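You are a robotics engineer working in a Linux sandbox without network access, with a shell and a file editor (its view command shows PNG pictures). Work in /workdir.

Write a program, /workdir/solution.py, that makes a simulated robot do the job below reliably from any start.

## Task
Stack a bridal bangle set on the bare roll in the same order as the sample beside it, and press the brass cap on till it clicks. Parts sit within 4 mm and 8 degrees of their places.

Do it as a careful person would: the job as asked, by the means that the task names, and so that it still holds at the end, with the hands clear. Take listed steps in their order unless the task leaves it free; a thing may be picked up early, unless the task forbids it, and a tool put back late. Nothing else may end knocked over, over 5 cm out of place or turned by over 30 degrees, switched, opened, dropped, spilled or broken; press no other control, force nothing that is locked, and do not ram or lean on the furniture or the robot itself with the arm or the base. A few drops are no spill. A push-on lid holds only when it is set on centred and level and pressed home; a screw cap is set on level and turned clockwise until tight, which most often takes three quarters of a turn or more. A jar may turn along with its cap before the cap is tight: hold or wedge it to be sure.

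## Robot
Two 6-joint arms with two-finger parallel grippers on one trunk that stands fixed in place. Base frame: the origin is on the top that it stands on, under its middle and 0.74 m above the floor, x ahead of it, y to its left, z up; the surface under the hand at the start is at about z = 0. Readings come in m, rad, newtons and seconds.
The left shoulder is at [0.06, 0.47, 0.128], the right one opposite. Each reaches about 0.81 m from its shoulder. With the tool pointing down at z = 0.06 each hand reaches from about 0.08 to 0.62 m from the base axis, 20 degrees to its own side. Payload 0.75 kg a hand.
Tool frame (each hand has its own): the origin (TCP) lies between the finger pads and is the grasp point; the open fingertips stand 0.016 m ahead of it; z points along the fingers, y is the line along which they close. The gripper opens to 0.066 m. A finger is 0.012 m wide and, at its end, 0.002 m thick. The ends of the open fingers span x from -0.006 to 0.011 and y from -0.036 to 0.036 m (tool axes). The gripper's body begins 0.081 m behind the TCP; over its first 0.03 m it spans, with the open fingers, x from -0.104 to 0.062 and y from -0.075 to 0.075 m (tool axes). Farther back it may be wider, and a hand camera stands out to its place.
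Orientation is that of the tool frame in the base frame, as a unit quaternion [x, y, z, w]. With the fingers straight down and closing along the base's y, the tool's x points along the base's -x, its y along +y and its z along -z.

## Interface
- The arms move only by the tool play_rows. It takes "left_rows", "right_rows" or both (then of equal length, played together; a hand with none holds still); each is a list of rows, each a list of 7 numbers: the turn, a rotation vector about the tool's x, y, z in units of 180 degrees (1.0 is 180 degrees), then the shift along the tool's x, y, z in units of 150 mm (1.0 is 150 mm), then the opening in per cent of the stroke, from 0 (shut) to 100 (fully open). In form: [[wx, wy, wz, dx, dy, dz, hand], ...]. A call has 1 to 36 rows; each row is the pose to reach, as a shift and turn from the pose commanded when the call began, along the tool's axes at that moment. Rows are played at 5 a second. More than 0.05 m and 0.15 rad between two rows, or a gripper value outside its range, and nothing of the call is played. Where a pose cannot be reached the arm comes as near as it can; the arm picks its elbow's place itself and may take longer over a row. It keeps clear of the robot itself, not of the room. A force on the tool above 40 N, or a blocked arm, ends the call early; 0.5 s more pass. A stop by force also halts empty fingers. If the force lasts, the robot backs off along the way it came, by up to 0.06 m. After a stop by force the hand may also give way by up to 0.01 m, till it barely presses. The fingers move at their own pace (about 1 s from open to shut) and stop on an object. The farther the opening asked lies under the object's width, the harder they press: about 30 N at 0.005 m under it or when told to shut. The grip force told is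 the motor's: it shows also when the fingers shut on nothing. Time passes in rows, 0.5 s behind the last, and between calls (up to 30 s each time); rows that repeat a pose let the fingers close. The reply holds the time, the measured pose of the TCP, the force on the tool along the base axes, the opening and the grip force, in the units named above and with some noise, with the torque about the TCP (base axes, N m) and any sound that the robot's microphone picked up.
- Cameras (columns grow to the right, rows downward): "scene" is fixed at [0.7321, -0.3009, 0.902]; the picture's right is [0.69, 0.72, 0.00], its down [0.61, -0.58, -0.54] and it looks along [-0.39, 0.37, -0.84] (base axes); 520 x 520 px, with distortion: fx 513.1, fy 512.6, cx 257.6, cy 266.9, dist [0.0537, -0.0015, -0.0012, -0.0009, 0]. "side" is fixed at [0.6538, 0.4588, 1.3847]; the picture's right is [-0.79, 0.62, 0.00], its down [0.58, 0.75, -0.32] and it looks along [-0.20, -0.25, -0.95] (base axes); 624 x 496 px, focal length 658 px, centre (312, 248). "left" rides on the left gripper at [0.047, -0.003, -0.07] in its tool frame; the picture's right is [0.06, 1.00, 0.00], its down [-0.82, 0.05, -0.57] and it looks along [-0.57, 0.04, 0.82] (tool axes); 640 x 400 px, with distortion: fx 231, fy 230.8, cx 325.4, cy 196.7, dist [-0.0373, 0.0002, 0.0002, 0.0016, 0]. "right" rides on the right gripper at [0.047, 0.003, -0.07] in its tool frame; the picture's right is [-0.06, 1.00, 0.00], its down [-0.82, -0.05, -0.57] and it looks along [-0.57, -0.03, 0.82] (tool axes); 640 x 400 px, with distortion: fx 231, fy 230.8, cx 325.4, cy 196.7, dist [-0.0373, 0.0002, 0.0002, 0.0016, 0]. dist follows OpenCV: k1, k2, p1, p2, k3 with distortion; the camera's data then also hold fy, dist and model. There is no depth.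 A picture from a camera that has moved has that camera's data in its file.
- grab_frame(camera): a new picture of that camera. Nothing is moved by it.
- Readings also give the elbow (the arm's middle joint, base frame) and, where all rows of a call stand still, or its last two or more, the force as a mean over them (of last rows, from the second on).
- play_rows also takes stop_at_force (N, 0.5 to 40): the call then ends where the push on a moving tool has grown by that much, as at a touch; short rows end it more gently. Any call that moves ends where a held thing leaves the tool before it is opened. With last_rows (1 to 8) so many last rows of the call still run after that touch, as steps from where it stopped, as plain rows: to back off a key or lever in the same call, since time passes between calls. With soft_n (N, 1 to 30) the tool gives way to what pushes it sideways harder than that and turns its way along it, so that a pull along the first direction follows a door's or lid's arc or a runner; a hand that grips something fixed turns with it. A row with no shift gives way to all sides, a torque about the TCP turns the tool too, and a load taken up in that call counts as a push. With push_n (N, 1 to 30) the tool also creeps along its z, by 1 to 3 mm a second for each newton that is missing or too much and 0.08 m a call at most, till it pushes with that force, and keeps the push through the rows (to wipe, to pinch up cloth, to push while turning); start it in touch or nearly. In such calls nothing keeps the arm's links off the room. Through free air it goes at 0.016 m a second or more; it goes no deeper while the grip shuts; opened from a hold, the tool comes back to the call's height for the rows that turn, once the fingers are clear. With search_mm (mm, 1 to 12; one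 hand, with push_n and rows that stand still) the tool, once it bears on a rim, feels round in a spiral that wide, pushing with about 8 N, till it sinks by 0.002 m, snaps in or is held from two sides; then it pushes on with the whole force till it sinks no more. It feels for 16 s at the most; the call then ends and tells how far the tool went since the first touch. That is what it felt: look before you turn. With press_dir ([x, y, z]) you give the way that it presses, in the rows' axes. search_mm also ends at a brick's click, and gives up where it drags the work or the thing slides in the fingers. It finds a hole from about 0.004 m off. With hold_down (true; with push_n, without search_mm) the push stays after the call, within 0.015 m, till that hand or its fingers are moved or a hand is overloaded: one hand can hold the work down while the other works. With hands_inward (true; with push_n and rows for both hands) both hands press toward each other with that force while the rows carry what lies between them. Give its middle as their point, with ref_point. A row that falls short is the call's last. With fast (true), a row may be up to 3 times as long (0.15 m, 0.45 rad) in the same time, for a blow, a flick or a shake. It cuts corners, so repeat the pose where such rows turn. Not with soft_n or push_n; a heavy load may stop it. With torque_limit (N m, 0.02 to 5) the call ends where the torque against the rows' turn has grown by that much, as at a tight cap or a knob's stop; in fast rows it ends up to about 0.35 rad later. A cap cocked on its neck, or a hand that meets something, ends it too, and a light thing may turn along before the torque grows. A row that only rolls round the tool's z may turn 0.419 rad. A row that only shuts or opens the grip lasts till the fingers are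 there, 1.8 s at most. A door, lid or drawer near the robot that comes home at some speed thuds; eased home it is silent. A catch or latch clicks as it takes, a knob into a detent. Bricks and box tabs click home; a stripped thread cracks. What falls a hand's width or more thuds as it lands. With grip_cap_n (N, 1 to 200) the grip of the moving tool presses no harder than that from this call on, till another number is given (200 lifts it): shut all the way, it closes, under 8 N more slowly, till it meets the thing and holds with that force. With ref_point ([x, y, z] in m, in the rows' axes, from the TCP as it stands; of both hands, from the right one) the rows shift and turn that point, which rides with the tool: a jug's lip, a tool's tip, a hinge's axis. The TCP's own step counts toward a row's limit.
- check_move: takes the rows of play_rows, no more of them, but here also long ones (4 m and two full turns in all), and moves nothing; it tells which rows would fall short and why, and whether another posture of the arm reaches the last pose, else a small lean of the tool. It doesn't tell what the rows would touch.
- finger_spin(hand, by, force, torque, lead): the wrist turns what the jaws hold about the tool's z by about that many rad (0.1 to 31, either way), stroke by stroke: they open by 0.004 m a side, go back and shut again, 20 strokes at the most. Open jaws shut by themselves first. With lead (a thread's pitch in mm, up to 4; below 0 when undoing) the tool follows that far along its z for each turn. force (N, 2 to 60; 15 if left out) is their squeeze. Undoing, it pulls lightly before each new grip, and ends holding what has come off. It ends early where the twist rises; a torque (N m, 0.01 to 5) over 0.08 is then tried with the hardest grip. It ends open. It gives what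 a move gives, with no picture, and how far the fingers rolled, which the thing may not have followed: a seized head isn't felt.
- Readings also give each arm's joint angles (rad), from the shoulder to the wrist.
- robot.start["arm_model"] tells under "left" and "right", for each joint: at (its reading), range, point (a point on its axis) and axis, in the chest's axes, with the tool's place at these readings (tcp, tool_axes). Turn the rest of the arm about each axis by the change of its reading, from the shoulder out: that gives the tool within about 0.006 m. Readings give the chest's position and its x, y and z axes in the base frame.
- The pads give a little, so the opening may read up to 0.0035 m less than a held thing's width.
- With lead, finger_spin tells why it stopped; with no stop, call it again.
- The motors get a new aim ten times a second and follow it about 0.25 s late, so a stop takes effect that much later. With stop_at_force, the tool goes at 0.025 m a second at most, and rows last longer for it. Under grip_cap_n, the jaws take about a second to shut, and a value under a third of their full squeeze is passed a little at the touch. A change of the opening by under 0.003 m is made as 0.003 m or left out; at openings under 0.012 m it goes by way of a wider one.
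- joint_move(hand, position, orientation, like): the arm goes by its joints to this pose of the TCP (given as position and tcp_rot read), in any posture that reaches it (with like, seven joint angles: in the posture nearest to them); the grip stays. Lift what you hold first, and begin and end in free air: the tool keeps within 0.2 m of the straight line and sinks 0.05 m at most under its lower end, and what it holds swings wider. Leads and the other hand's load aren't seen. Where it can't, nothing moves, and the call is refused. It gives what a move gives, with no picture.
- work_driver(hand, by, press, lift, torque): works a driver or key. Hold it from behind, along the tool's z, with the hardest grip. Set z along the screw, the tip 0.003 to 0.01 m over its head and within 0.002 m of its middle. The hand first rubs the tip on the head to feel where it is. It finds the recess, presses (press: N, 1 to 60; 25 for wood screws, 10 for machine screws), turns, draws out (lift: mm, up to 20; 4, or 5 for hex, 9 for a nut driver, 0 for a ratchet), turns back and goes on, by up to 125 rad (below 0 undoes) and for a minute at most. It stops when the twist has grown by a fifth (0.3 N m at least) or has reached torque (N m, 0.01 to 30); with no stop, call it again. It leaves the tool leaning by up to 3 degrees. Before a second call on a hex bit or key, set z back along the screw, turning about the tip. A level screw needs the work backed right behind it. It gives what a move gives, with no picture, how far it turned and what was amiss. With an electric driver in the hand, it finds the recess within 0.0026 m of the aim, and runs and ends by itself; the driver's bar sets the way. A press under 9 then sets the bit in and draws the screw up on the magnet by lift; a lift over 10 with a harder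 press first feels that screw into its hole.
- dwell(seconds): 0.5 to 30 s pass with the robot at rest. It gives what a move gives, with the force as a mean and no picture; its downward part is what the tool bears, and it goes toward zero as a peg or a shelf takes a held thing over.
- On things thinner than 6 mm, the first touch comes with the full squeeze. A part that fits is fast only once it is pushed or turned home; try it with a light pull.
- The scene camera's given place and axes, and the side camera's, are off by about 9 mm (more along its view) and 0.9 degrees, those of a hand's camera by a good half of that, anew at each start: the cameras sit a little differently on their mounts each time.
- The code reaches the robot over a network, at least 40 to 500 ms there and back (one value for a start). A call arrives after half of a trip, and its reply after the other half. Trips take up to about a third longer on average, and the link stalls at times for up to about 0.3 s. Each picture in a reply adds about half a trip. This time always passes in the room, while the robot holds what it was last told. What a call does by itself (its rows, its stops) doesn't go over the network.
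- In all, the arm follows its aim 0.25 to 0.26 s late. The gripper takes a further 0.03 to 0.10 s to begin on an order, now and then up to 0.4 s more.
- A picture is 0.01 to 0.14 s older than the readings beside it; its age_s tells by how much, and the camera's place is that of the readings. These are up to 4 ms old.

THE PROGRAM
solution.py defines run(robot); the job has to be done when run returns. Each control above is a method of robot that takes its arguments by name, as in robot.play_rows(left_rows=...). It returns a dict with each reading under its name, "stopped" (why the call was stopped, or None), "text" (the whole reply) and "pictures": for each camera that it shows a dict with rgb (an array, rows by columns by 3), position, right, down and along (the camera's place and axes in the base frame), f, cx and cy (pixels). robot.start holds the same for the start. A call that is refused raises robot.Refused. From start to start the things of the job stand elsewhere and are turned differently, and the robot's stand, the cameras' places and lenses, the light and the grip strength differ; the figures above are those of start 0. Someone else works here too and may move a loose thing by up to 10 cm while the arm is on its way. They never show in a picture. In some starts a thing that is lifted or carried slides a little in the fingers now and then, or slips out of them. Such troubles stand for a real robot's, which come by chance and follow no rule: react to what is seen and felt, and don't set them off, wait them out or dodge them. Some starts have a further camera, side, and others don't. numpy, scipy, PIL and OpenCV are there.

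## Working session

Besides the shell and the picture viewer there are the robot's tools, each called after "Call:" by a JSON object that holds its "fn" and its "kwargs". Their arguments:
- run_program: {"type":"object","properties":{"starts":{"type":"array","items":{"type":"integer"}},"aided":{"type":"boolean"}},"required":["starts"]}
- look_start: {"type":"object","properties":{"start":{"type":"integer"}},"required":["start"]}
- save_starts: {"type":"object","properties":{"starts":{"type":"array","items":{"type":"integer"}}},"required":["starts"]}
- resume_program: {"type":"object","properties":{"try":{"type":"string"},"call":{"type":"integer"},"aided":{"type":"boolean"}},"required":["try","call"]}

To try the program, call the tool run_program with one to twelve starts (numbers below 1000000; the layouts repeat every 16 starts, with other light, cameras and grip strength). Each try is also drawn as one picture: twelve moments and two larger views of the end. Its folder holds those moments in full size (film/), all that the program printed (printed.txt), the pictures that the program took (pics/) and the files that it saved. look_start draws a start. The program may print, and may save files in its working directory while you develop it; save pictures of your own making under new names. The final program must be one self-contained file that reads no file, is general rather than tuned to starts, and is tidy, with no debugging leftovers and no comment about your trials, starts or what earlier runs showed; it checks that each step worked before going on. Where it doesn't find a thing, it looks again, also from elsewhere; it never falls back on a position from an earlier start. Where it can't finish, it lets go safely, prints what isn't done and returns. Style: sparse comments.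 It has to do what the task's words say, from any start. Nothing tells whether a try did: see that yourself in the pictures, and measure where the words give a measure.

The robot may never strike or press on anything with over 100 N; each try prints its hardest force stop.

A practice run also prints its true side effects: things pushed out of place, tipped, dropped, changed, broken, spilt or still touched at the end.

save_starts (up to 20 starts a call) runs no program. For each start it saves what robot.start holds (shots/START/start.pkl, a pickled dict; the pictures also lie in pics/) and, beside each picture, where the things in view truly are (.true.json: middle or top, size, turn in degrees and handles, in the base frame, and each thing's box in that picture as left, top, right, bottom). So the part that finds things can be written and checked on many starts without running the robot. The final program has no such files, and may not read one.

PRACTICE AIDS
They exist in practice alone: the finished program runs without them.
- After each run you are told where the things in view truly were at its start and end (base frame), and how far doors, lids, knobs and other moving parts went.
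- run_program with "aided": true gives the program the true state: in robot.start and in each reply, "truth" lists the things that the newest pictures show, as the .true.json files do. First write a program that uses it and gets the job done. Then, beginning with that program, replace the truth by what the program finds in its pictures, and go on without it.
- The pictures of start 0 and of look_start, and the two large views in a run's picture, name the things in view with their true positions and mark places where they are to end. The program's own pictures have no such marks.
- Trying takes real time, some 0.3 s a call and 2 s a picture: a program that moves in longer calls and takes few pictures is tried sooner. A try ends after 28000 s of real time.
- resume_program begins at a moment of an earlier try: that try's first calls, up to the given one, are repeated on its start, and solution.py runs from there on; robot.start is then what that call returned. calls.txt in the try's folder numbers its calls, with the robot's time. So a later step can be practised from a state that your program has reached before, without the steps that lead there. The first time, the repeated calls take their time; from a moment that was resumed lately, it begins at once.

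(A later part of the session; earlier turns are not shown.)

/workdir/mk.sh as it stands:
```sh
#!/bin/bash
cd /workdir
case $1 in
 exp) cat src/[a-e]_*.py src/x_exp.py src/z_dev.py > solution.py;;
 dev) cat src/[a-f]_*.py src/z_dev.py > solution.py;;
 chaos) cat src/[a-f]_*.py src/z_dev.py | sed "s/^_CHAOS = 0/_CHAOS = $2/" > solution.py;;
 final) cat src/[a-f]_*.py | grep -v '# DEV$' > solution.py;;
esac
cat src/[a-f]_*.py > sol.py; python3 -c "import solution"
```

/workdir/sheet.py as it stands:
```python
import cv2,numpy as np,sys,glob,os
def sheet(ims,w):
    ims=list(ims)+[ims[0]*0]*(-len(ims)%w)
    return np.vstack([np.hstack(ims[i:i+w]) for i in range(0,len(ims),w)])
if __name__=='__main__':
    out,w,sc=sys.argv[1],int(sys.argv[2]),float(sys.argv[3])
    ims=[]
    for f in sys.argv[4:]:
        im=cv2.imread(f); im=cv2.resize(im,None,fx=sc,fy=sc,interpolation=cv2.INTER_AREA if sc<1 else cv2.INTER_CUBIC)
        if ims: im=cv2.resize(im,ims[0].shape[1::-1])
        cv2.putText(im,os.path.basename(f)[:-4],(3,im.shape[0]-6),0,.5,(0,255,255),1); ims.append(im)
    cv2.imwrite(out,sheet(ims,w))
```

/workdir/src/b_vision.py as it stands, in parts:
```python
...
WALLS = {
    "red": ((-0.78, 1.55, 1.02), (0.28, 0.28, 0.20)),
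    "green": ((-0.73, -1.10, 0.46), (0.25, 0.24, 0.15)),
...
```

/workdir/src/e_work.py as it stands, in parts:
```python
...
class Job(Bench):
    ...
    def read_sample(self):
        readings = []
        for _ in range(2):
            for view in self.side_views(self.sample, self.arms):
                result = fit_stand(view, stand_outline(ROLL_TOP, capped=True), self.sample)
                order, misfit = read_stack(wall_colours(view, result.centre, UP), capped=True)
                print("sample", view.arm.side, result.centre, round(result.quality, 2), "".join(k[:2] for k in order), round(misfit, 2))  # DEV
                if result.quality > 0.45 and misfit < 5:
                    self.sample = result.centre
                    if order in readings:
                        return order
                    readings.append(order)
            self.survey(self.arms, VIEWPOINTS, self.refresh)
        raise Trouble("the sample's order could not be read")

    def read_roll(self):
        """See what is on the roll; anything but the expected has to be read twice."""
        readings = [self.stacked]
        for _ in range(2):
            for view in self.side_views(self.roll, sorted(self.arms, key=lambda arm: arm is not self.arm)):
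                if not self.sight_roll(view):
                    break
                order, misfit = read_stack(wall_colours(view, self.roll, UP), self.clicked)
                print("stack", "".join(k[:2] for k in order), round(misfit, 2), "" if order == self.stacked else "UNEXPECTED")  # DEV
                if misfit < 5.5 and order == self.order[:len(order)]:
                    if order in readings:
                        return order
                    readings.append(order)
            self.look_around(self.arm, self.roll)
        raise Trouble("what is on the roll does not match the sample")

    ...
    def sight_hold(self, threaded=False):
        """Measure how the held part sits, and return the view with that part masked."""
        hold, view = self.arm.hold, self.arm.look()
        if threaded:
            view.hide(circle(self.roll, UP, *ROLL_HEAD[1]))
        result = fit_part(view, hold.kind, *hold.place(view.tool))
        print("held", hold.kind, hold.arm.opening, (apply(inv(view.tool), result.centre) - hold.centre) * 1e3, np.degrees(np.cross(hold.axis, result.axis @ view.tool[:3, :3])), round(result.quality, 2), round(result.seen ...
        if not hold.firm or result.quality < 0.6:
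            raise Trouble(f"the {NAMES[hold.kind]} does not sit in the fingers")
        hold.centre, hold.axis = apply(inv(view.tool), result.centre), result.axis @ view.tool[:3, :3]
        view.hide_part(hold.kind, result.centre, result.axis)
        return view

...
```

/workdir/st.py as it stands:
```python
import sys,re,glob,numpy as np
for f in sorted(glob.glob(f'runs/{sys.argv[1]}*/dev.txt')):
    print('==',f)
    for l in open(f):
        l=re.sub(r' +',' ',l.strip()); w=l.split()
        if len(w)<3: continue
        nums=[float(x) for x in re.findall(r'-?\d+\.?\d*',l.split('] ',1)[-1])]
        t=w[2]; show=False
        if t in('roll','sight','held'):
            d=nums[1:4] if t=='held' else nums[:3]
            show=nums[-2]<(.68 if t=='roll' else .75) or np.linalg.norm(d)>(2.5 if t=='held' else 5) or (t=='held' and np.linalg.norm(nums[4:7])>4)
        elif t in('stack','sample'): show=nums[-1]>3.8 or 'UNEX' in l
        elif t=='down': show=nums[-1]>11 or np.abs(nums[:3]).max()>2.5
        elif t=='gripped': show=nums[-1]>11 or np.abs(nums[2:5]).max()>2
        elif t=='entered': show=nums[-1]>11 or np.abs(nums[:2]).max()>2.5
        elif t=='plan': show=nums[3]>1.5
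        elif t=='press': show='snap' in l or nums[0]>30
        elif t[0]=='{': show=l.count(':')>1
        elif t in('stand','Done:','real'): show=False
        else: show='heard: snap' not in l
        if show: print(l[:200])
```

```bash
cd /workdir && sed -i "s/elif t=='gripped': show=nums\[-1\]>11 or np.abs(nums\[2:5\]).max()>2/elif t=='gripped': show=nums[-1]>15 or np.abs(nums[2:5]).max()>3/; s/show='snap' in l or nums\[0\]>30/show='snap' in l and np.abs(nums[1:3]).max()>1.5 or nums[0]>28/; s/print(l\[:200\])/print(l[:140])/" st.py; python3 st.py 012; python3 wall.py | tail -12; python3 dv.py 012_start26 3 1 - 112-117
```

```text
== runs/012_start10/dev.txt
[c56 p24] sample left [0.2464 0.3035 0.1379] 0.76 gorewhregrblblgrrewhrego 4.13
[c59 p25] sample left [0.2453 0.3001 0.1381] 0.77 gorewhregrblblgrrewhrego 3.86
[c187 p68] sight black [-1.5436 -1.0061 4.1615] [0.4956 0.2774 0.018 ] [ 0.0468 -0.2446 0.9685] 0.26 1.0
[c187 p68] Trying again: the black bangle is not where it was.
[c190 p69] new black [0.4486 0.2952 0.0137] 0.92 0.14 <studded black bangle err [ 6.6 -8.8 -0.3] tilt 0>
[c190 p69] new gold [0.3174 0.1309 0.016 ] 0.71 0.06 <bare bangle roll err [ -1.6 -16.1 -62. ] tilt 0>
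[c206 p75] held black 0.0589 [1.8964 0.0235 0.1145] [ 0.2963 -5.7146 -0.0725] 0.95 0.88
[c228 p82] NOTE play_rows stopped in row 20 (left hand): the held thing left the tool; the commanded pose is now the measured one ['stopped 
[c230 p82] Trying again: the green bangle slipped out of the fingers.
[c233 p83] new green [0.3521 0.2511 0.0135] 1.0 0.16 <green bangle err [ 6.1 -7.9 0.5] tilt 180>
[c291 p103] held white 0.0585 [-1.5157 -0.2525 2.3679] [ 0.3436 0.5525 -0.3014] 0.77 0.87
[c323 p115] down [-0.6291 1.3152 3.9966] -0.017 [6.3, 16.5, 1.0]
== runs/012_start13/dev.txt
[c56 p24] sample left [0.2414 0.2814 0.1383] 0.7 gorewhregrblblgrrewhrego 3.98
[c59 p25] sample left [0.239 0.2788 0.1379] 0.82 gorewhregrblblgrrewhrego 3.87
[c157 p59] held green 0.0589 [ 0.0127 -0.0013 -0.1647] [-0.0257 0.8011 0.0022] 0.68 0.59
[c172 p63] held black 0.0591 [ 1.2157 -0.0038 -0.9145] [-0.03 -4.9196 0.0073] 0.96 0.85
[c220 p80] held green 0.0591 [-0.1585 0.086 0.0367] [ 0.1934 0.57 -0.0448] 0.71 0.62
[c324 p115] roll [ 0.1919 -1.0207 0.0555] [0.3087 0.096 0.1367] 0.65 0.14
== runs/012_start2/dev.txt
[c53 p23] {'black': 1, 'gold': 3} [ 0.2653 -0.1153 0.0148] <beaded gold bangle err [-4.7 -1.3 -0.2] tilt 0>
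[c58 p25] sample left [0.2371 0.1386 0.1376] 0.74 gorewhregrblblgrrewhrego 4.45
[c66 p28] held gold 0.059 [-0.8133 0.0751 1.7414] [-0.0995 1.047 0.0243] 0.7 0.86
[c68 p29] held gold 0.059 [ 0.1849 -0.0543 -2.5064] [ 0.0489 -1.3306 -0.0104] 0.97 0.82
[c187 p70] held black 0.059 [ 1.9948 -0.0024 0.2397] [ 0.1167 -5.0813 -0.0286] 0.95 0.88
== runs/012_start20/dev.txt
[c53 p23] {'gold': 4, 'cap': 1} [0.5087 0.3155 0.0145] <beaded gold bangle err [-1.3 3.5 0.5] tilt 16>
[c58 p25] sample left [0.22 0.2222 0.1367] 0.72 gorewhregrblblgrrewhrego 4.34
[c132 p52] down [0.3288 1.023 3.8078] -0.0724 [0.5, 3.4, 3.7]
[c186 p70] held black 0.0584 [-0.6783 0.0707 -0.4474] [ 0.6019 -4.3226 -0.1473] 0.91 0.85
[c193 p73] down [-0.724 -0.0268 -1.7949] -0.052 [3.3, 7.2, 11.2]
[c257 p95] roll [-0.1199 0.2165 0.3024] [0.315 0.032 0.1356] 0.67 1.0
[c257 p95] stack gorewhregrblblgrrewh 4.05
[c276 p102] roll [0.0232 0.5833 0.828 ] [0.3149 0.0322 0.1362] 0.66 1.0
[c276 p102] stack gorewhregrblblgrrewhre 4.85
[c296 p109] stack gorewhregrblblgrrewhrego 4.94
[c325 p116] stack gorewhregrblblgrrewhrego 5.25
== runs/012_start26/dev.txt
[c53 p23] {'gold': 5, 'white': 1} [0.2388 0.0097 0.0155] <beaded gold bangle err [ 2.8 -7.3 0.5] tilt 0>
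[c56 p24] sample left [0.2476 0.304 0.1381] 0.77 gorewhregrblblgrrewhrego 4.07
[c195 p70] held black 0.0585 [2.282 0.0037 0.0701] [-0.2614 -5.4012 0.064 ] 0.94 0.86
[c259 p91] held white 0.0585 [-1.6027 -0.3525 2.1451] [ 0.4359 0.3018 -0.3823] 0.82 0.88
[c320 p111] NOTE play_rows stopped in row 6 (left hand): the held thing left the tool; the commanded pose is now the measured one ['stopped 
[c322 p111] Trying again: the brass cap slipped out of the fingers.
[c327 p113] new cap [0.4908 0.1756 0.014 ] 1.0 0.19 <brass roll cap err [ 4.8 -10.4 -7. ] tilt 0>
 white 401 [-0.26 -0.12  0.13  0.26  0.34] [-0.21 -0.19 -0.14 -0.11 -0.08] [ 0.17  0.23  0.27  0.31  0.38]
 green 398 [-0.94 -0.85 -0.71 -0.64 -0.57] [-1.34 -1.26 -1.16 -0.89 -0.72] [ 0.37  0.39  0.44  0.50  0.61]
 black 401 [-0.87 -0.77 -0.66 -0.53 -0.47] [-0.26 -0.23 -0.20 -0.17 -0.13] [ 0.03  0.05  0.07  0.13  0.24]
 beige 212 [-0.53 -0.16 -0.10  0.01  0.10] [-0.05 -0.03 -0.00  0.02  0.05] [ 0.65  0.69  0.72  0.74  0.76]
[ 0.46  2.57  3.81  4.98  5.44]
010_start0 24 12 gorewhregrblblgrrewhrego 4.98
010_start5 24 12 gorewhregrblblgrrewhrego 5.03
010_start6 24 12 gorewhregrblblgrrewhrego 5.44
010_start7 24 12 gorewhregrblblgrrewhrego 4.83
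012_start20 102 11 gorewhregrblblgrrewhre 4.85
012_start20 109 12 gorewhregrblblgrrewhrego 4.94
012_start20 116 12 gorewhregrblblgrrewhrego 5.25
```

View /workdir/v/o.png

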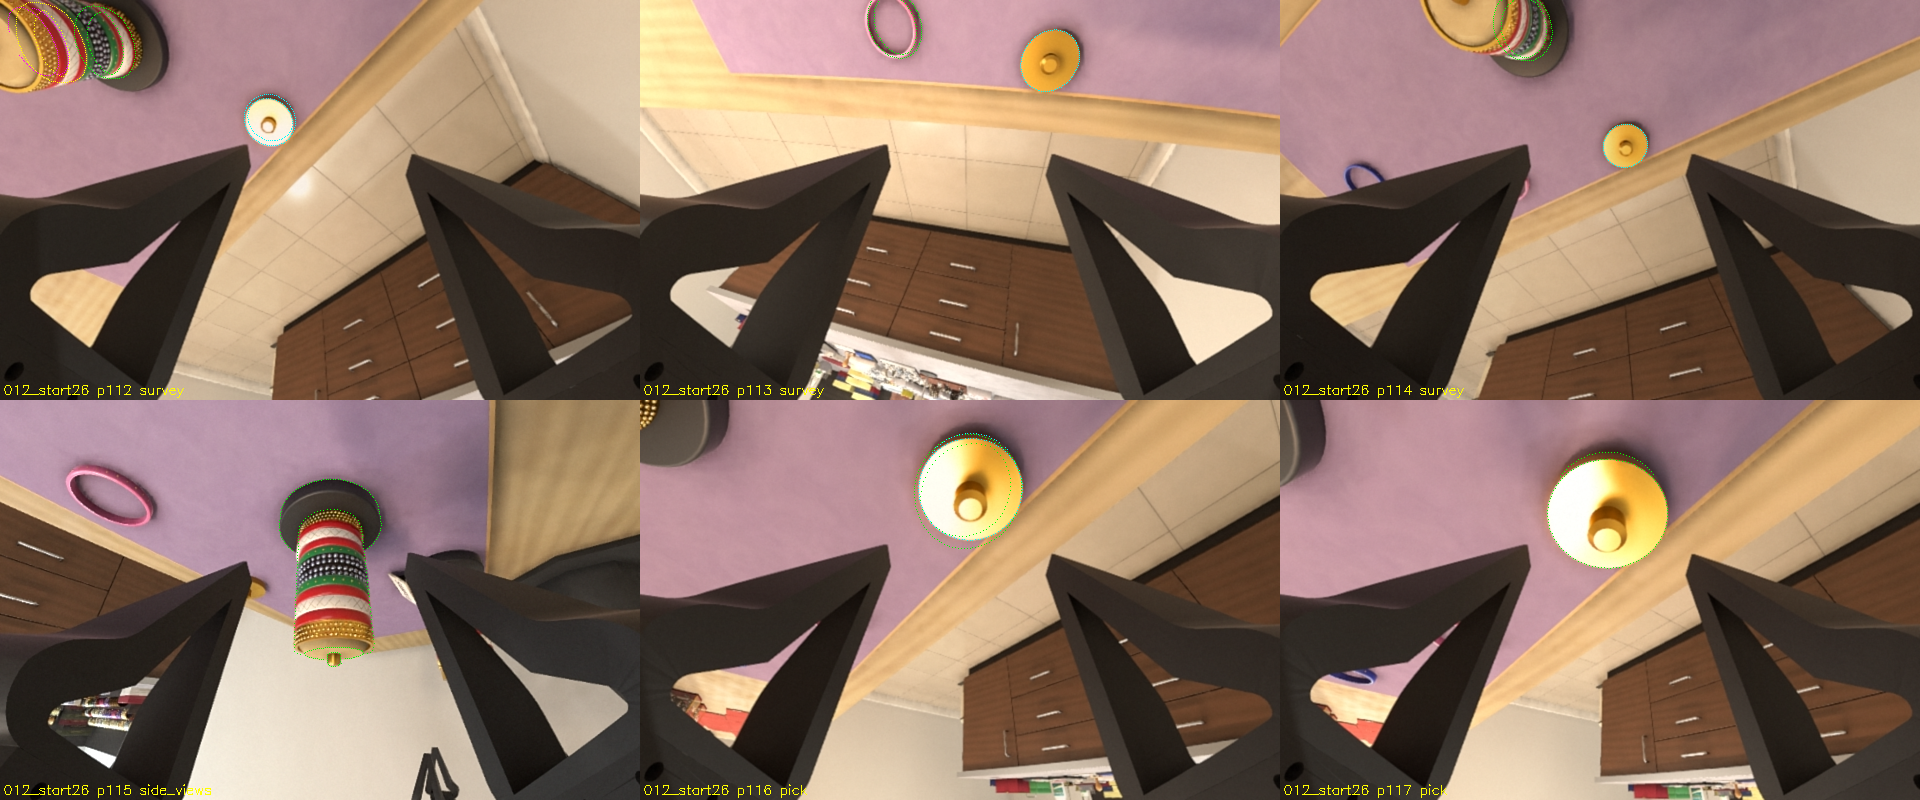

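```bash
cd /workdir && python3 - <<'E'
p='src/b_vision.py'; s=open(p).read()
a=s.index('    "red": ((-0.78, 1.55'); b=s.index('}\nBEIGE')
s=s[:a]+'''    "red": ((-0.80, 1.42, 1.00), (0.28, 0.36, 0.22)),
    "green": ((-0.77, -1.00, 0.48), (0.25, 0.30, 0.16)),
    "gold": ((-0.70, 0.13, 1.42), (0.42, 0.13, 0.28)),
    "white": ((0.00, -0.13, 0.30), (0.24, 0.08, 0.12)),
    "black": ((-0.76, -0.18, 0.13), (0.27, 0.09, 0.14)),
    "pink": ((-0.35, 0.75, 0.25), (0.25, 0.20, 0.13)),
    "blue": ((-0.70, -0.30, -0.90), (0.28, 0.16, 0.28)),
'''+s[b:]
open(p,'w').write(s)
p='src/e_work.py'; s=open(p).read()
s=s.replace("misfit < 5:","misfit < 6:").replace("misfit < 5.5 and","misfit < 6.5 and").replace("not hold.firm or result.quality < 0.6","not hold.firm or result.quality < 0.5")
open(p,'w').write(s)
E
./mk.sh chaos 0.006; python3 wall.py | tail -4
```

```text
 green 398 [-0.94 -0.85 -0.71 -0.64 -0.57] [-1.34 -1.26 -1.16 -0.89 -0.72] [ 0.37  0.39  0.44  0.50  0.61]
 black 401 [-0.87 -0.77 -0.66 -0.53 -0.47] [-0.26 -0.23 -0.20 -0.17 -0.13] [ 0.03  0.05  0.07  0.13  0.24]
 beige 212 [-0.53 -0.16 -0.10  0.01  0.10] [-0.05 -0.03 -0.00  0.02  0.05] [ 0.65  0.69  0.72  0.74  0.76]
[ 0.46  2.41  3.26  3.81  3.98]
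```

Call:
{"fn": "run_program", "kwargs": {"starts": [17,19,21,23,25,28], "aided": true}}

```text
start 17: the program ran to its end; ended at 1022 s after 467 calls; force stops 0; side effects: none; picture: runs/013_start17/film.png
truly, at the start (base frame, m): bare bangle roll middle [0.316, 0.024, 0.078], turned 168.0 degrees; beaded gold bangle middle [0.259, -0.088, 0.015], turned 88.0 degrees; red bangle middle [0.535, 0.368, 0.012], turned -2.0 degrees; carved white bangle middle [0.491, -0.291, 0.014], turned -47.0 degrees; red bangle middle [0.365, 0.169, 0.013], turned 88.0 degrees; green bangle middle [0.357, -0.091, 0.013], turned 88.0 degrees; studded black bangle middle [0.466, 0.128, 0.014], turned -87.0 degrees; studded black bangle middle [0.256, -0.186, 0.014], turned 88.0 degrees; green bangle middle [0.368, 0.267, 0.013], turned 88.0 degrees; red bangle middle [0.364, -0.192, 0.013], turned 167.0 degrees; carved white bangle middle [0.407, 0.461, 0.013], turned -42.0 degrees; red bangle middle [0.452, -0.192, 0.013], turned 88.0 degrees; beaded gold bangle middle [0.531, 0.287, 0.014], turned 165.0 degrees; brass roll cap middle [0.479, 0.04, 0.021], turned -7.0 degrees; sample bangle set middle [0.249, 0.202, 0.085], turned 88.0 degrees; purple work board middle [0.349, 0.039, 0.005], turned 88.0 degrees
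truly, at the end (base frame, m): bare bangle roll middle [0.316, 0.024, 0.078], turned 168.0 degrees; beaded gold bangle middle [0.315, 0.024, 0.029], turned 111.0 degrees; red bangle middle [0.317, 0.024, 0.1], turned -5.0 degrees; carved white bangle middle [0.316, 0.023, 0.048], turned -8.0 degrees; red bangle middle [0.316, 0.025, 0.118], turned 62.0 degrees; green bangle middle [0.316, 0.023, 0.065], turned 99.0 degrees; studded black bangle middle [0.316, 0.025, 0.074], turned -108.0 degrees; studded black bangle middle [0.316, 0.023, 0.084], turned 91.0 degrees; green bangle middle [0.316, 0.024, 0.092], turned 39.0 degrees; red bangle middle [0.316, 0.024, 0.057], turned -170.0 degrees; carved white bangle middle [0.316, 0.024, 0.109], turned -126.0 degrees; red bangle middle [0.317, 0.023, 0.039], turned 114.0 degrees; beaded gold bangle middle [0.317, 0.025, 0.128], turned 115.0 degrees; brass roll cap middle [0.316, 0.024, 0.15], turned 4.0 degrees; boxed cuff middle [0.235, -0.645, 0.034], turned 180.0 degrees; blue bangle middle [0.351, -0.287, 0.013], turned 88.0 degrees
[c71 p30] CHAOS gold 1 8 [0.3144, 0.015, 0.1595]
[c74 p30] Trying again: the gold bangle slipped out of the fingers.
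[c84 p34] stack go 0.89 UNEXPECTED
[c87 p35] stack go 0.77 UNEXPECTED
[c218 p82] CHAOS green 3 5 [0.3148, 0.0152, 0.1672]
[c221 p82] Trying again: the green bangle slipped out of the fingers.
[c231 p86] stack gorewhregrblblgr 2.75 UNEXPECTED
[c234 p87] stack gorewhregrblblgr 2.71 UNEXPECTED
[c240 p89] CHAOS red 2 6 [0.3622, 0.1625, 0.0608]
[c243 p89] Trying again: the red bangle slipped out of the fingers.
[c388 p143] CHAOS cap 6 18 [0.4756, 0.037, 0.1866]
[c391 p143] Trying again: the brass cap slipped out of the fingers.
[c466 p171] Done: the bangles match the sample, and the cap clicked home.
[c467 p171] real 1023 cpu 84

start 19: the program ran to its end; ended at 1235 s after 546 calls; force stops 0; side effects: none; picture: runs/013_start19/film.png
truly, at the start (base frame, m): bare bangle roll middle [0.31, 0.118, 0.078], turned 90.0 degrees; beaded gold bangle middle [0.227, -0.024, 0.015], turned -65.0 degrees; red bangle middle [0.435, 0.425, 0.013], turned 143.0 degrees; carved white bangle middle [0.492, -0.29, 0.013], turned 36.0 degrees; red bangle middle [0.352, 0.248, 0.013], turned 90.0 degrees; green bangle middle [0.361, -0.008, 0.013], turned -95.0 degrees; studded black bangle middle [0.439, 0.229, 0.014], turned 87.0 degrees; studded black bangle middle [0.254, -0.11, 0.014], turned 90.0 degrees; green bangle middle [0.369, 0.328, 0.013], turned 80.0 degrees; red bangle middle [0.352, -0.11, 0.013], turned 90.0 degrees; carved white bangle middle [0.368, 0.529, 0.014], turned -20.0 degrees; red bangle middle [0.45, -0.11, 0.013], turned 90.0 degrees; beaded gold bangle middle [0.473, 0.335, 0.015], turned -169.0 degrees; brass roll cap middle [0.412, 0.103, 0.021], turned -90.0 degrees; sample bangle set middle [0.235, 0.278, 0.085],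 turned 90.0 degrees; blue bangle middle [0.352, -0.208, 0.013], turned 90.0 degrees
truly, at the end (base frame, m): bare bangle roll middle [0.31, 0.118, 0.078], turned 90.0 degrees; beaded gold bangle middle [0.309, 0.117, 0.128], turned -48.0 degrees; red bangle middle [0.31, 0.119, 0.039], turned 99.0 degrees; carved white bangle middle [0.309, 0.119, 0.109], turned 128.0 degrees; red bangle middle [0.309, 0.119, 0.057], turned 83.0 degrees; green bangle middle [0.309, 0.118, 0.065], turned -92.0 degrees; studded black bangle middle [0.309, 0.118, 0.073], turned 65.0 degrees; studded black bangle middle [0.309, 0.117, 0.083], turned -103.0 degrees; green bangle middle [0.309, 0.117, 0.092], turned -4.0 degrees; red bangle middle [0.309, 0.118, 0.1], turned 99.0 degrees; carved white bangle middle [0.31, 0.118, 0.048], turned -84.0 degrees; red bangle middle [0.309, 0.117, 0.118], turned 80.0 degrees; beaded gold bangle middle [0.309, 0.118, 0.029], turned 152.0 degrees; brass roll cap middle [0.361, 0.094, 0.021], turned 170.0 degrees; boxed cuff middle [0.235, -0.545, 0.034], turned 180.0 degrees; sample bangle set middle [0.235, 0.278, 0.085], turned 90.0 degrees
[c92 p37] CHAOS red 3 7 [0.3089, 0.1192, 0.1563]
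[c95 p37] Trying again: the red bangle slipped out of the fingers.
[c105 p41] stack gore 1.28 UNEXPECTED
[c108 p42] stack gore 1.45 UNEXPECTED
[c200 p73] CHAOS black 17 25 [0.3049, 0.0988, 0.1924]
[c203 p73] Trying again: the black bangle slipped out of the fingers.
[c241 p87] CHAOS green 2 23 [0.3678, 0.3276, 0.1121]
[c244 p87] Trying again: the green bangle slipped out of the fingers.
[c263 p94] CHAOS green 9 25 [0.3624, 0.3041, 0.1906]
[c266 p94] Trying again: the green bangle slipped out of the fingers.
[c390 p136] CHAOS cap 18 28 [0.3454, 0.1026, 0.2208]
[c393 p136] Trying again: the brass cap slipped out of the fingers.
[c406 p141] Trying again: the brass cap is not where it was.
[c416 p145] Trying again: the brass cap cannot be reached.
[c462 p166] Trying again: the brass cap cannot be reached.
[c516 p189] Trying again: the fingers missed the brass cap.
[c526 p193] Trying again: the brass cap cannot be reached.
[c535 p197] Trying again: the brass cap cannot be reached.
[c544 p201] Not done: too many attempts failed. Still to go on the roll: brass cap.
[c546 p201] real 1120 cpu 100

start 21: the program ran to its end; ended at 1415 s after 535 calls; force stops 0; side effects: none; picture: runs/013_start21/film.png
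truly, at the start (base frame, m): bare bangle roll middle [0.315, 0.108, 0.078], turned 90.0 degrees; beaded gold bangle middle [0.238, -0.055, 0.015], turned -115.0 degrees; red bangle middle [0.506, 0.421, 0.013], turned -33.0 degrees; carved white bangle middle [0.504, -0.209, 0.014], turned 111.0 degrees; red bangle middle [0.357, 0.238, 0.013], turned 90.0 degrees; green bangle middle [0.357, -0.022, 0.013], turned 90.0 degrees; studded black bangle middle [0.482, 0.204, 0.014], turned 162.0 degrees; studded black bangle middle [0.252, -0.174, 0.014], turned 107.0 degrees; green bangle middle [0.362, 0.365, 0.013], turned 86.0 degrees; red bangle middle [0.357, -0.12, 0.013], turned 90.0 degrees; carved white bangle middle [0.344, 0.455, 0.014], turned -135.0 degrees; red bangle middle [0.441, -0.106, 0.013], turned -75.0 degrees; beaded gold bangle middle [0.486, 0.316, 0.015], turned 56.0 degrees; brass roll cap middle [0.506, 0.091, 0.021], turned 17.0 degrees; sample bangle set middle [0.24, 0.269, 0.085], turned 90.0 degrees; purple work board middle [0.345, 0.108, 0.005], turned 90.0 degrees
truly, at the end (base frame, m): bare bangle roll middle [0.315, 0.108, 0.078], turned 90.0 degrees; beaded gold bangle middle [0.316, 0.109, 0.029], turned -103.0 degrees; red bangle middle [0.314, 0.109, 0.039], turned -80.0 degrees; carved white bangle middle [0.316, 0.109, 0.109], turned -177.0 degrees; red bangle middle [0.316, 0.109, 0.057], turned 74.0 degrees; green bangle middle [0.315, 0.11, 0.065], turned 95.0 degrees; studded black bangle middle [0.316, 0.109, 0.073], turned 142.0 degrees; studded black bangle middle [0.315, 0.108, 0.083], turned 148.0 degrees; green bangle middle [0.315, 0.109, 0.092], turned 49.0 degrees; red bangle middle [0.315, 0.107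, 0.1], turned -165.0 degrees; carved white bangle middle [0.314, 0.109, 0.048], turned -177.0 degrees; red bangle middle [0.314, 0.108, 0.118], turned -89.0 degrees; beaded gold bangle middle [0.314, 0.109, 0.128], turned 23.0 degrees; brass roll cap middle [0.379, 0.096, 0.022], turned 161.0 degrees; boxed cuff middle [0.235, -0.545, 0.034], turned 180.0 degrees; boxed cuff middle [0.235, -0.64, 0.034], turned 180.0 degrees
[c174 p64] CHAOS black 1 5 [0.3152, 0.1087, 0.1691]
[c177 p64] Trying again: the black bangle slipped out of the fingers.
[c187 p68] stack gorewhregrbl 1.86 UNEXPECTED
[c190 p69] stack gorewhregrbl 2.43 UNEXPECTED
[c260 p93] CHAOS white 4 29 [0.505, -0.2144, 0.1542]
[c263 p93] Trying again: the white bangle slipped out of the fingers.
[c343 p121] CHAOS cap 14 19 [0.3377, 0.1049, 0.2144]
[c346 p121] Trying again: the brass cap slipped out of the fingers.
[c359 p126] Trying again: the brass cap is not where it was.
[c369 p130] Trying again: the brass cap cannot be reached.
[c415 p151] Trying again: the brass cap cannot be reached.
[c464 p173] Trying again: the brass cap is not where it was.
[c474 p177] Trying again: the brass cap cannot be reached.
[c523 p199] Trying again: the brass cap is not where it was.
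[c533 p203] Not done: too many attempts failed. Still to go on the roll: brass cap.
[c535 p203] real 1248 cpu 95

start 23: the program ran to its end; ended at 771 s after 374 calls; force stops 0; side effects: none; picture: runs/013_start23/film.png
truly, at the start (base frame, m): bare bangle roll middle [0.321, -0.028, 0.078], turned -42.0 degrees; beaded gold bangle middle [0.264, -0.143, 0.015], turned 94.0 degrees; red bangle middle [0.505, 0.289, 0.01], turned 99.0 degrees; carved white bangle middle [0.531, -0.322, 0.014], turned 19.0 degrees; red bangle middle [0.394, 0.115, 0.013], turned -33.0 degrees; green bangle middle [0.362, -0.136, 0.013], turned 94.0 degrees; studded black bangle middle [0.5, 0.141, 0.014], turned -174.0 degrees; studded black bangle middle [0.271, -0.241, 0.014], turned 94.0 degrees; green bangle middle [0.359, 0.257, 0.013], turned -177.0 degrees; red bangle middle [0.368, -0.234, 0.013], turned 94.0 degrees; carved white bangle middle [0.355, 0.407, 0.014], turned 151.0 degrees; red bangle middle [0.466, -0.228, 0.013], turned 94.0 degrees; beaded gold bangle middle [0.435, 0.227, 0.015], turned 94.0 degrees; brass roll cap middle [0.516, 0.032, 0.019], turned 71.0 degrees; sample bangle set middle [0.226, 0.145, 0.085], turned 94.0 degrees; purple work board middle [0.341, -0.008, 0.005], turned 94.0 degrees
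truly, at the end (base frame, m): bare bangle roll middle [0.322, -0.028, 0.078], turned -42.0 degrees; beaded gold bangle middle [0.323, -0.029, 0.128], turned 118.0 degrees; red bangle middle [0.323, -0.028, 0.039], turned 46.0 degrees; carved white bangle middle [0.322, -0.027, 0.048], turned 60.0 degrees; red bangle middle [0.321, -0.027, 0.057], turned -49.0 degrees; green bangle middle [0.322, -0.028, 0.065], turned 106.0 degrees; studded black bangle middle [0.321, -0.027, 0.073], turned 160.0 degrees; studded black bangle middle [0.322, -0.028, 0.083], turned 117.0 degrees; green bangle middle [0.322, -0.028, 0.092], turned 158.0 degrees; red bangle middle [0.321, -0.029, 0.1], turned 150.0 degrees; carved white bangle middle [0.322, -0.027, 0.109], turned 97.0 degrees; red bangle middle [0.322, -0.029, 0.118], turned 98.0 degrees; beaded gold bangle middle [0.321, -0.027, 0.029], turned 68.0 degrees; brass roll cap middle [0.322, -0.028, 0.15], turned 52.0 degrees; blue bangle middle [0.375, -0.332, 0.013], turned 94.0 degrees; boxed cuff middle [0.235, -0.645, 0.034], turned 180.0 degrees
[c149 p56] CHAOS green 1 26 [0.3592, 0.2559, 0.0895]
[c152 p56] Trying again: the green bangle slipped out of the fingers.
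[c250 p91] CHAOS red 16 25 [0.3593, -0.0787, 0.1931]
[c253 p91] Trying again: the red bangle slipped out of the fingers.
[c316 p115] CHAOS red 4 5 [0.3211, -0.0294, 0.1369]
[c319 p115] Trying again: the red bangle slipped out of the fingers.
[c328 p119] stack gorewhregrblblgrrewhre 2.74 UNEXPECTED
[c330 p120] stack gorewhregrblblgrrewhre 2.49 UNEXPECTED
[c373 p133] Done: the bangles match the sample, and the cap clicked home.
[c374 p133] real 840 cpu 65

start 25: the program ran to its end; ended at 1133 s after 517 calls; force stops 0; side effects: none; picture: runs/013_start25/film.png
truly, at the start (base frame, m): bare bangle roll middle [0.32, 0.073, 0.078], turned 90.0 degrees; beaded gold bangle middle [0.252, -0.074, 0.015], turned -173.0 degrees; red bangle middle [0.47, 0.449, 0.013], turned 163.0 degrees; carved white bangle middle [0.509, -0.277, 0.014], turned -86.0 degrees; red bangle middle [0.363, 0.203, 0.013], turned 90.0 degrees; green bangle middle [0.361, -0.057, 0.013], turned 90.0 degrees; studded black bangle middle [0.515, 0.155, 0.014], turned 169.0 degrees; studded black bangle middle [0.242, -0.219, 0.014], turned -77.0 degrees; green bangle middle [0.353, 0.323, 0.013], turned -77.0 degrees; red bangle middle [0.387, -0.172, 0.013], turned -163.0 degrees; carved white bangle middle [0.369, 0.417, 0.014], turned 155.0 degrees; red bangle middle [0.503, -0.168, 0.013], turned 133.0 degrees; beaded gold bangle middle [0.482, 0.3, 0.015], turned 126.0 degrees; brass roll cap middle [0.42, 0.119, 0.021], turned 64.0 degrees; sample bangle set middle [0.246, 0.234, 0.085], turned 90.0 degrees; pink bangle middle [0.459, -0.058, 0.013], turned 90.0 degrees
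truly, at the end (base frame, m): bare bangle roll middle [0.32, 0.073, 0.078], turned 89.0 degrees; beaded gold bangle middle [0.319, 0.073, 0.029], turned -161.0 degrees; red bangle middle [0.32, 0.072, 0.039], turned 98.0 degrees; carved white bangle middle [0.32, 0.072, 0.109], turned -44.0 degrees; red bangle middle [0.32, 0.074, 0.118], turned 63.0 degrees; green bangle middle [0.32, 0.074, 0.065], turned 94.0 degrees; studded black bangle middle [0.32, 0.074, 0.073], turned 136.0 degrees; studded black bangle middle [0.32, 0.072, 0.083], turned -32.0 degrees; green bangle middle [0.319, 0.075, 0.092], turned -140.0 degrees; red bangle middle [0.319, 0.073, 0.1], turned -141.0 degrees; carved white bangle middle [0.321, 0.073, 0.048], turned 125.0 degrees; red bangle middle [0.32, 0.074, 0.057], turned 164.0 degrees; beaded gold bangle middle [0.32, 0.074, 0.128], turned 92.0 degrees; brass roll cap middle [0.32, 0.073, 0.151], turned 119.0 degrees; boxed cuff middle [0.235, -0.645, 0.034], turned 180.0 degrees; blue bangle middle [0.359, -0.253, 0.013], turned 90.0 degrees
[c72 p31] CHAOS gold 8 11 [0.3221, 0.0684, 0.0844]
[c75 p31] Trying again: the gold bangle slipped out of the fingers.
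[c85 p35] stack go 0.79 UNEXPECTED
[c88 p36] stack go 1.49 UNEXPECTED
[c261 p96] CHAOS white 19 32 [0.3675, -0.0204, 0.164]
[c264 p96] Trying again: the white bangle slipped out of the fingers.
[c355 p126] Trying again: the left hand did not get to its place.
[c424 p154] CHAOS cap 1 6 [0.3242, 0.0716, 0.1887]
[c427 p154] Trying again: the brass cap slipped out of the fingers.
[c516 p196] Not done: no loose brass cap is to be seen. Still to go on the roll: brass cap.
[c517 p196] real 1094 cpu 87

start 28: the program ran to its end; ended at 875 s after 392 calls; force stops 0; side effects: none; picture: runs/013_start28/film.png
truly, at the start (base frame, m): bare bangle roll middle [0.338, 0.101, 0.078], turned -156.0 degrees; beaded gold bangle middle [0.271, -0.02, 0.015], turned 165.0 degrees; red bangle middle [0.441, 0.402, 0.013], turned -163.0 degrees; carved white bangle middle [0.437, -0.289, 0.014], turned 88.0 degrees; red bangle middle [0.357, 0.223, 0.013], turned 89.0 degrees; green bangle middle [0.353, -0.037, 0.013], turned 89.0 degrees; studded black bangle middle [0.518, 0.222, 0.014], turned -60.0 degrees; studded black bangle middle [0.218, -0.188, 0.014], turned -115.0 degrees; green bangle middle [0.359, 0.321, 0.013], turned 89.0 degrees; red bangle middle [0.351, -0.135, 0.013], turned 89.0 degrees; carved white bangle middle [0.361, 0.419, 0.014], turned 89.0 degrees; red bangle middle [0.477, -0.15, 0.013], turned -14.0 degrees; beaded gold bangle middle [0.457, 0.319, 0.015], turned 89.0 degrees; brass roll cap middle [0.476, 0.086, 0.021], turned -67.0 degrees; sample bangle set middle [0.241, 0.255, 0.085], turned 89.0 degrees; purple work board middle [0.343, 0.093, 0.005], turned 89.0 degrees
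truly, at the end (base frame, m): bare bangle roll middle [0.338, 0.101, 0.078], turned -156.0 degrees; beaded gold bangle middle [0.338, 0.101, 0.029], turned 168.0 degrees; red bangle middle [0.338, 0.102, 0.039], turned 177.0 degrees; carved white bangle middle [0.338, 0.102, 0.109], turned 36.0 degrees; red bangle middle [0.338, 0.102, 0.057], turned 76.0 degrees; green bangle middle [0.338, 0.101, 0.065], turned 76.0 degrees; studded black bangle middle [0.338, 0.102, 0.073], turned -95.0 degrees; studded black bangle middle [0.338, 0.101, 0.083], turned -91.0 degrees; green bangle middle [0.338, 0.101, 0.092], turned 40.0 degrees; red bangle middle [0.338, 0.102, 0.1], turned 101.0 degrees; carved white bangle middle [0.337, 0.101, 0.048], turned 46.0 degrees; red bangle middle [0.339, 0.1, 0.118], turned -21.0 degrees; beaded gold bangle middle [0.337, 0.102, 0.128], turned 56.0 degrees; brass roll cap middle [0.338, 0.101, 0.15], turned -101.0 degrees; boxed cuff middle [0.235, -0.645, 0.034], turned 180.0 degrees; sample bangle set middle [0.241, 0.255, 0.085], turned 89.0 degrees
[c151 p56] CHAOS green 7 21 [0.3506, -0.0366, 0.1922]
[c154 p56] Trying again: the green bangle slipped out of the fingers.
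[c243 p87] CHAOS green 4 8 [0.3373, 0.0985, 0.1179]
[c246 p87] Trying again: the green bangle slipped out of the fingers.
[c256 p91] stack gorewhregrblblgr 2.74 UNEXPECTED
[c259 p92] stack gorewhregrblblgr 2.6 UNEXPECTED
[c352 p124] CHAOS cap 3 6 [0.476, 0.0831, 0.0789]
[c355 p124] Trying again: the brass cap slipped out of the fingers.
[c391 p134] Done: the bangles match the sample, and the cap clicked home.
[c392 p134] real 903 cpu 65
```

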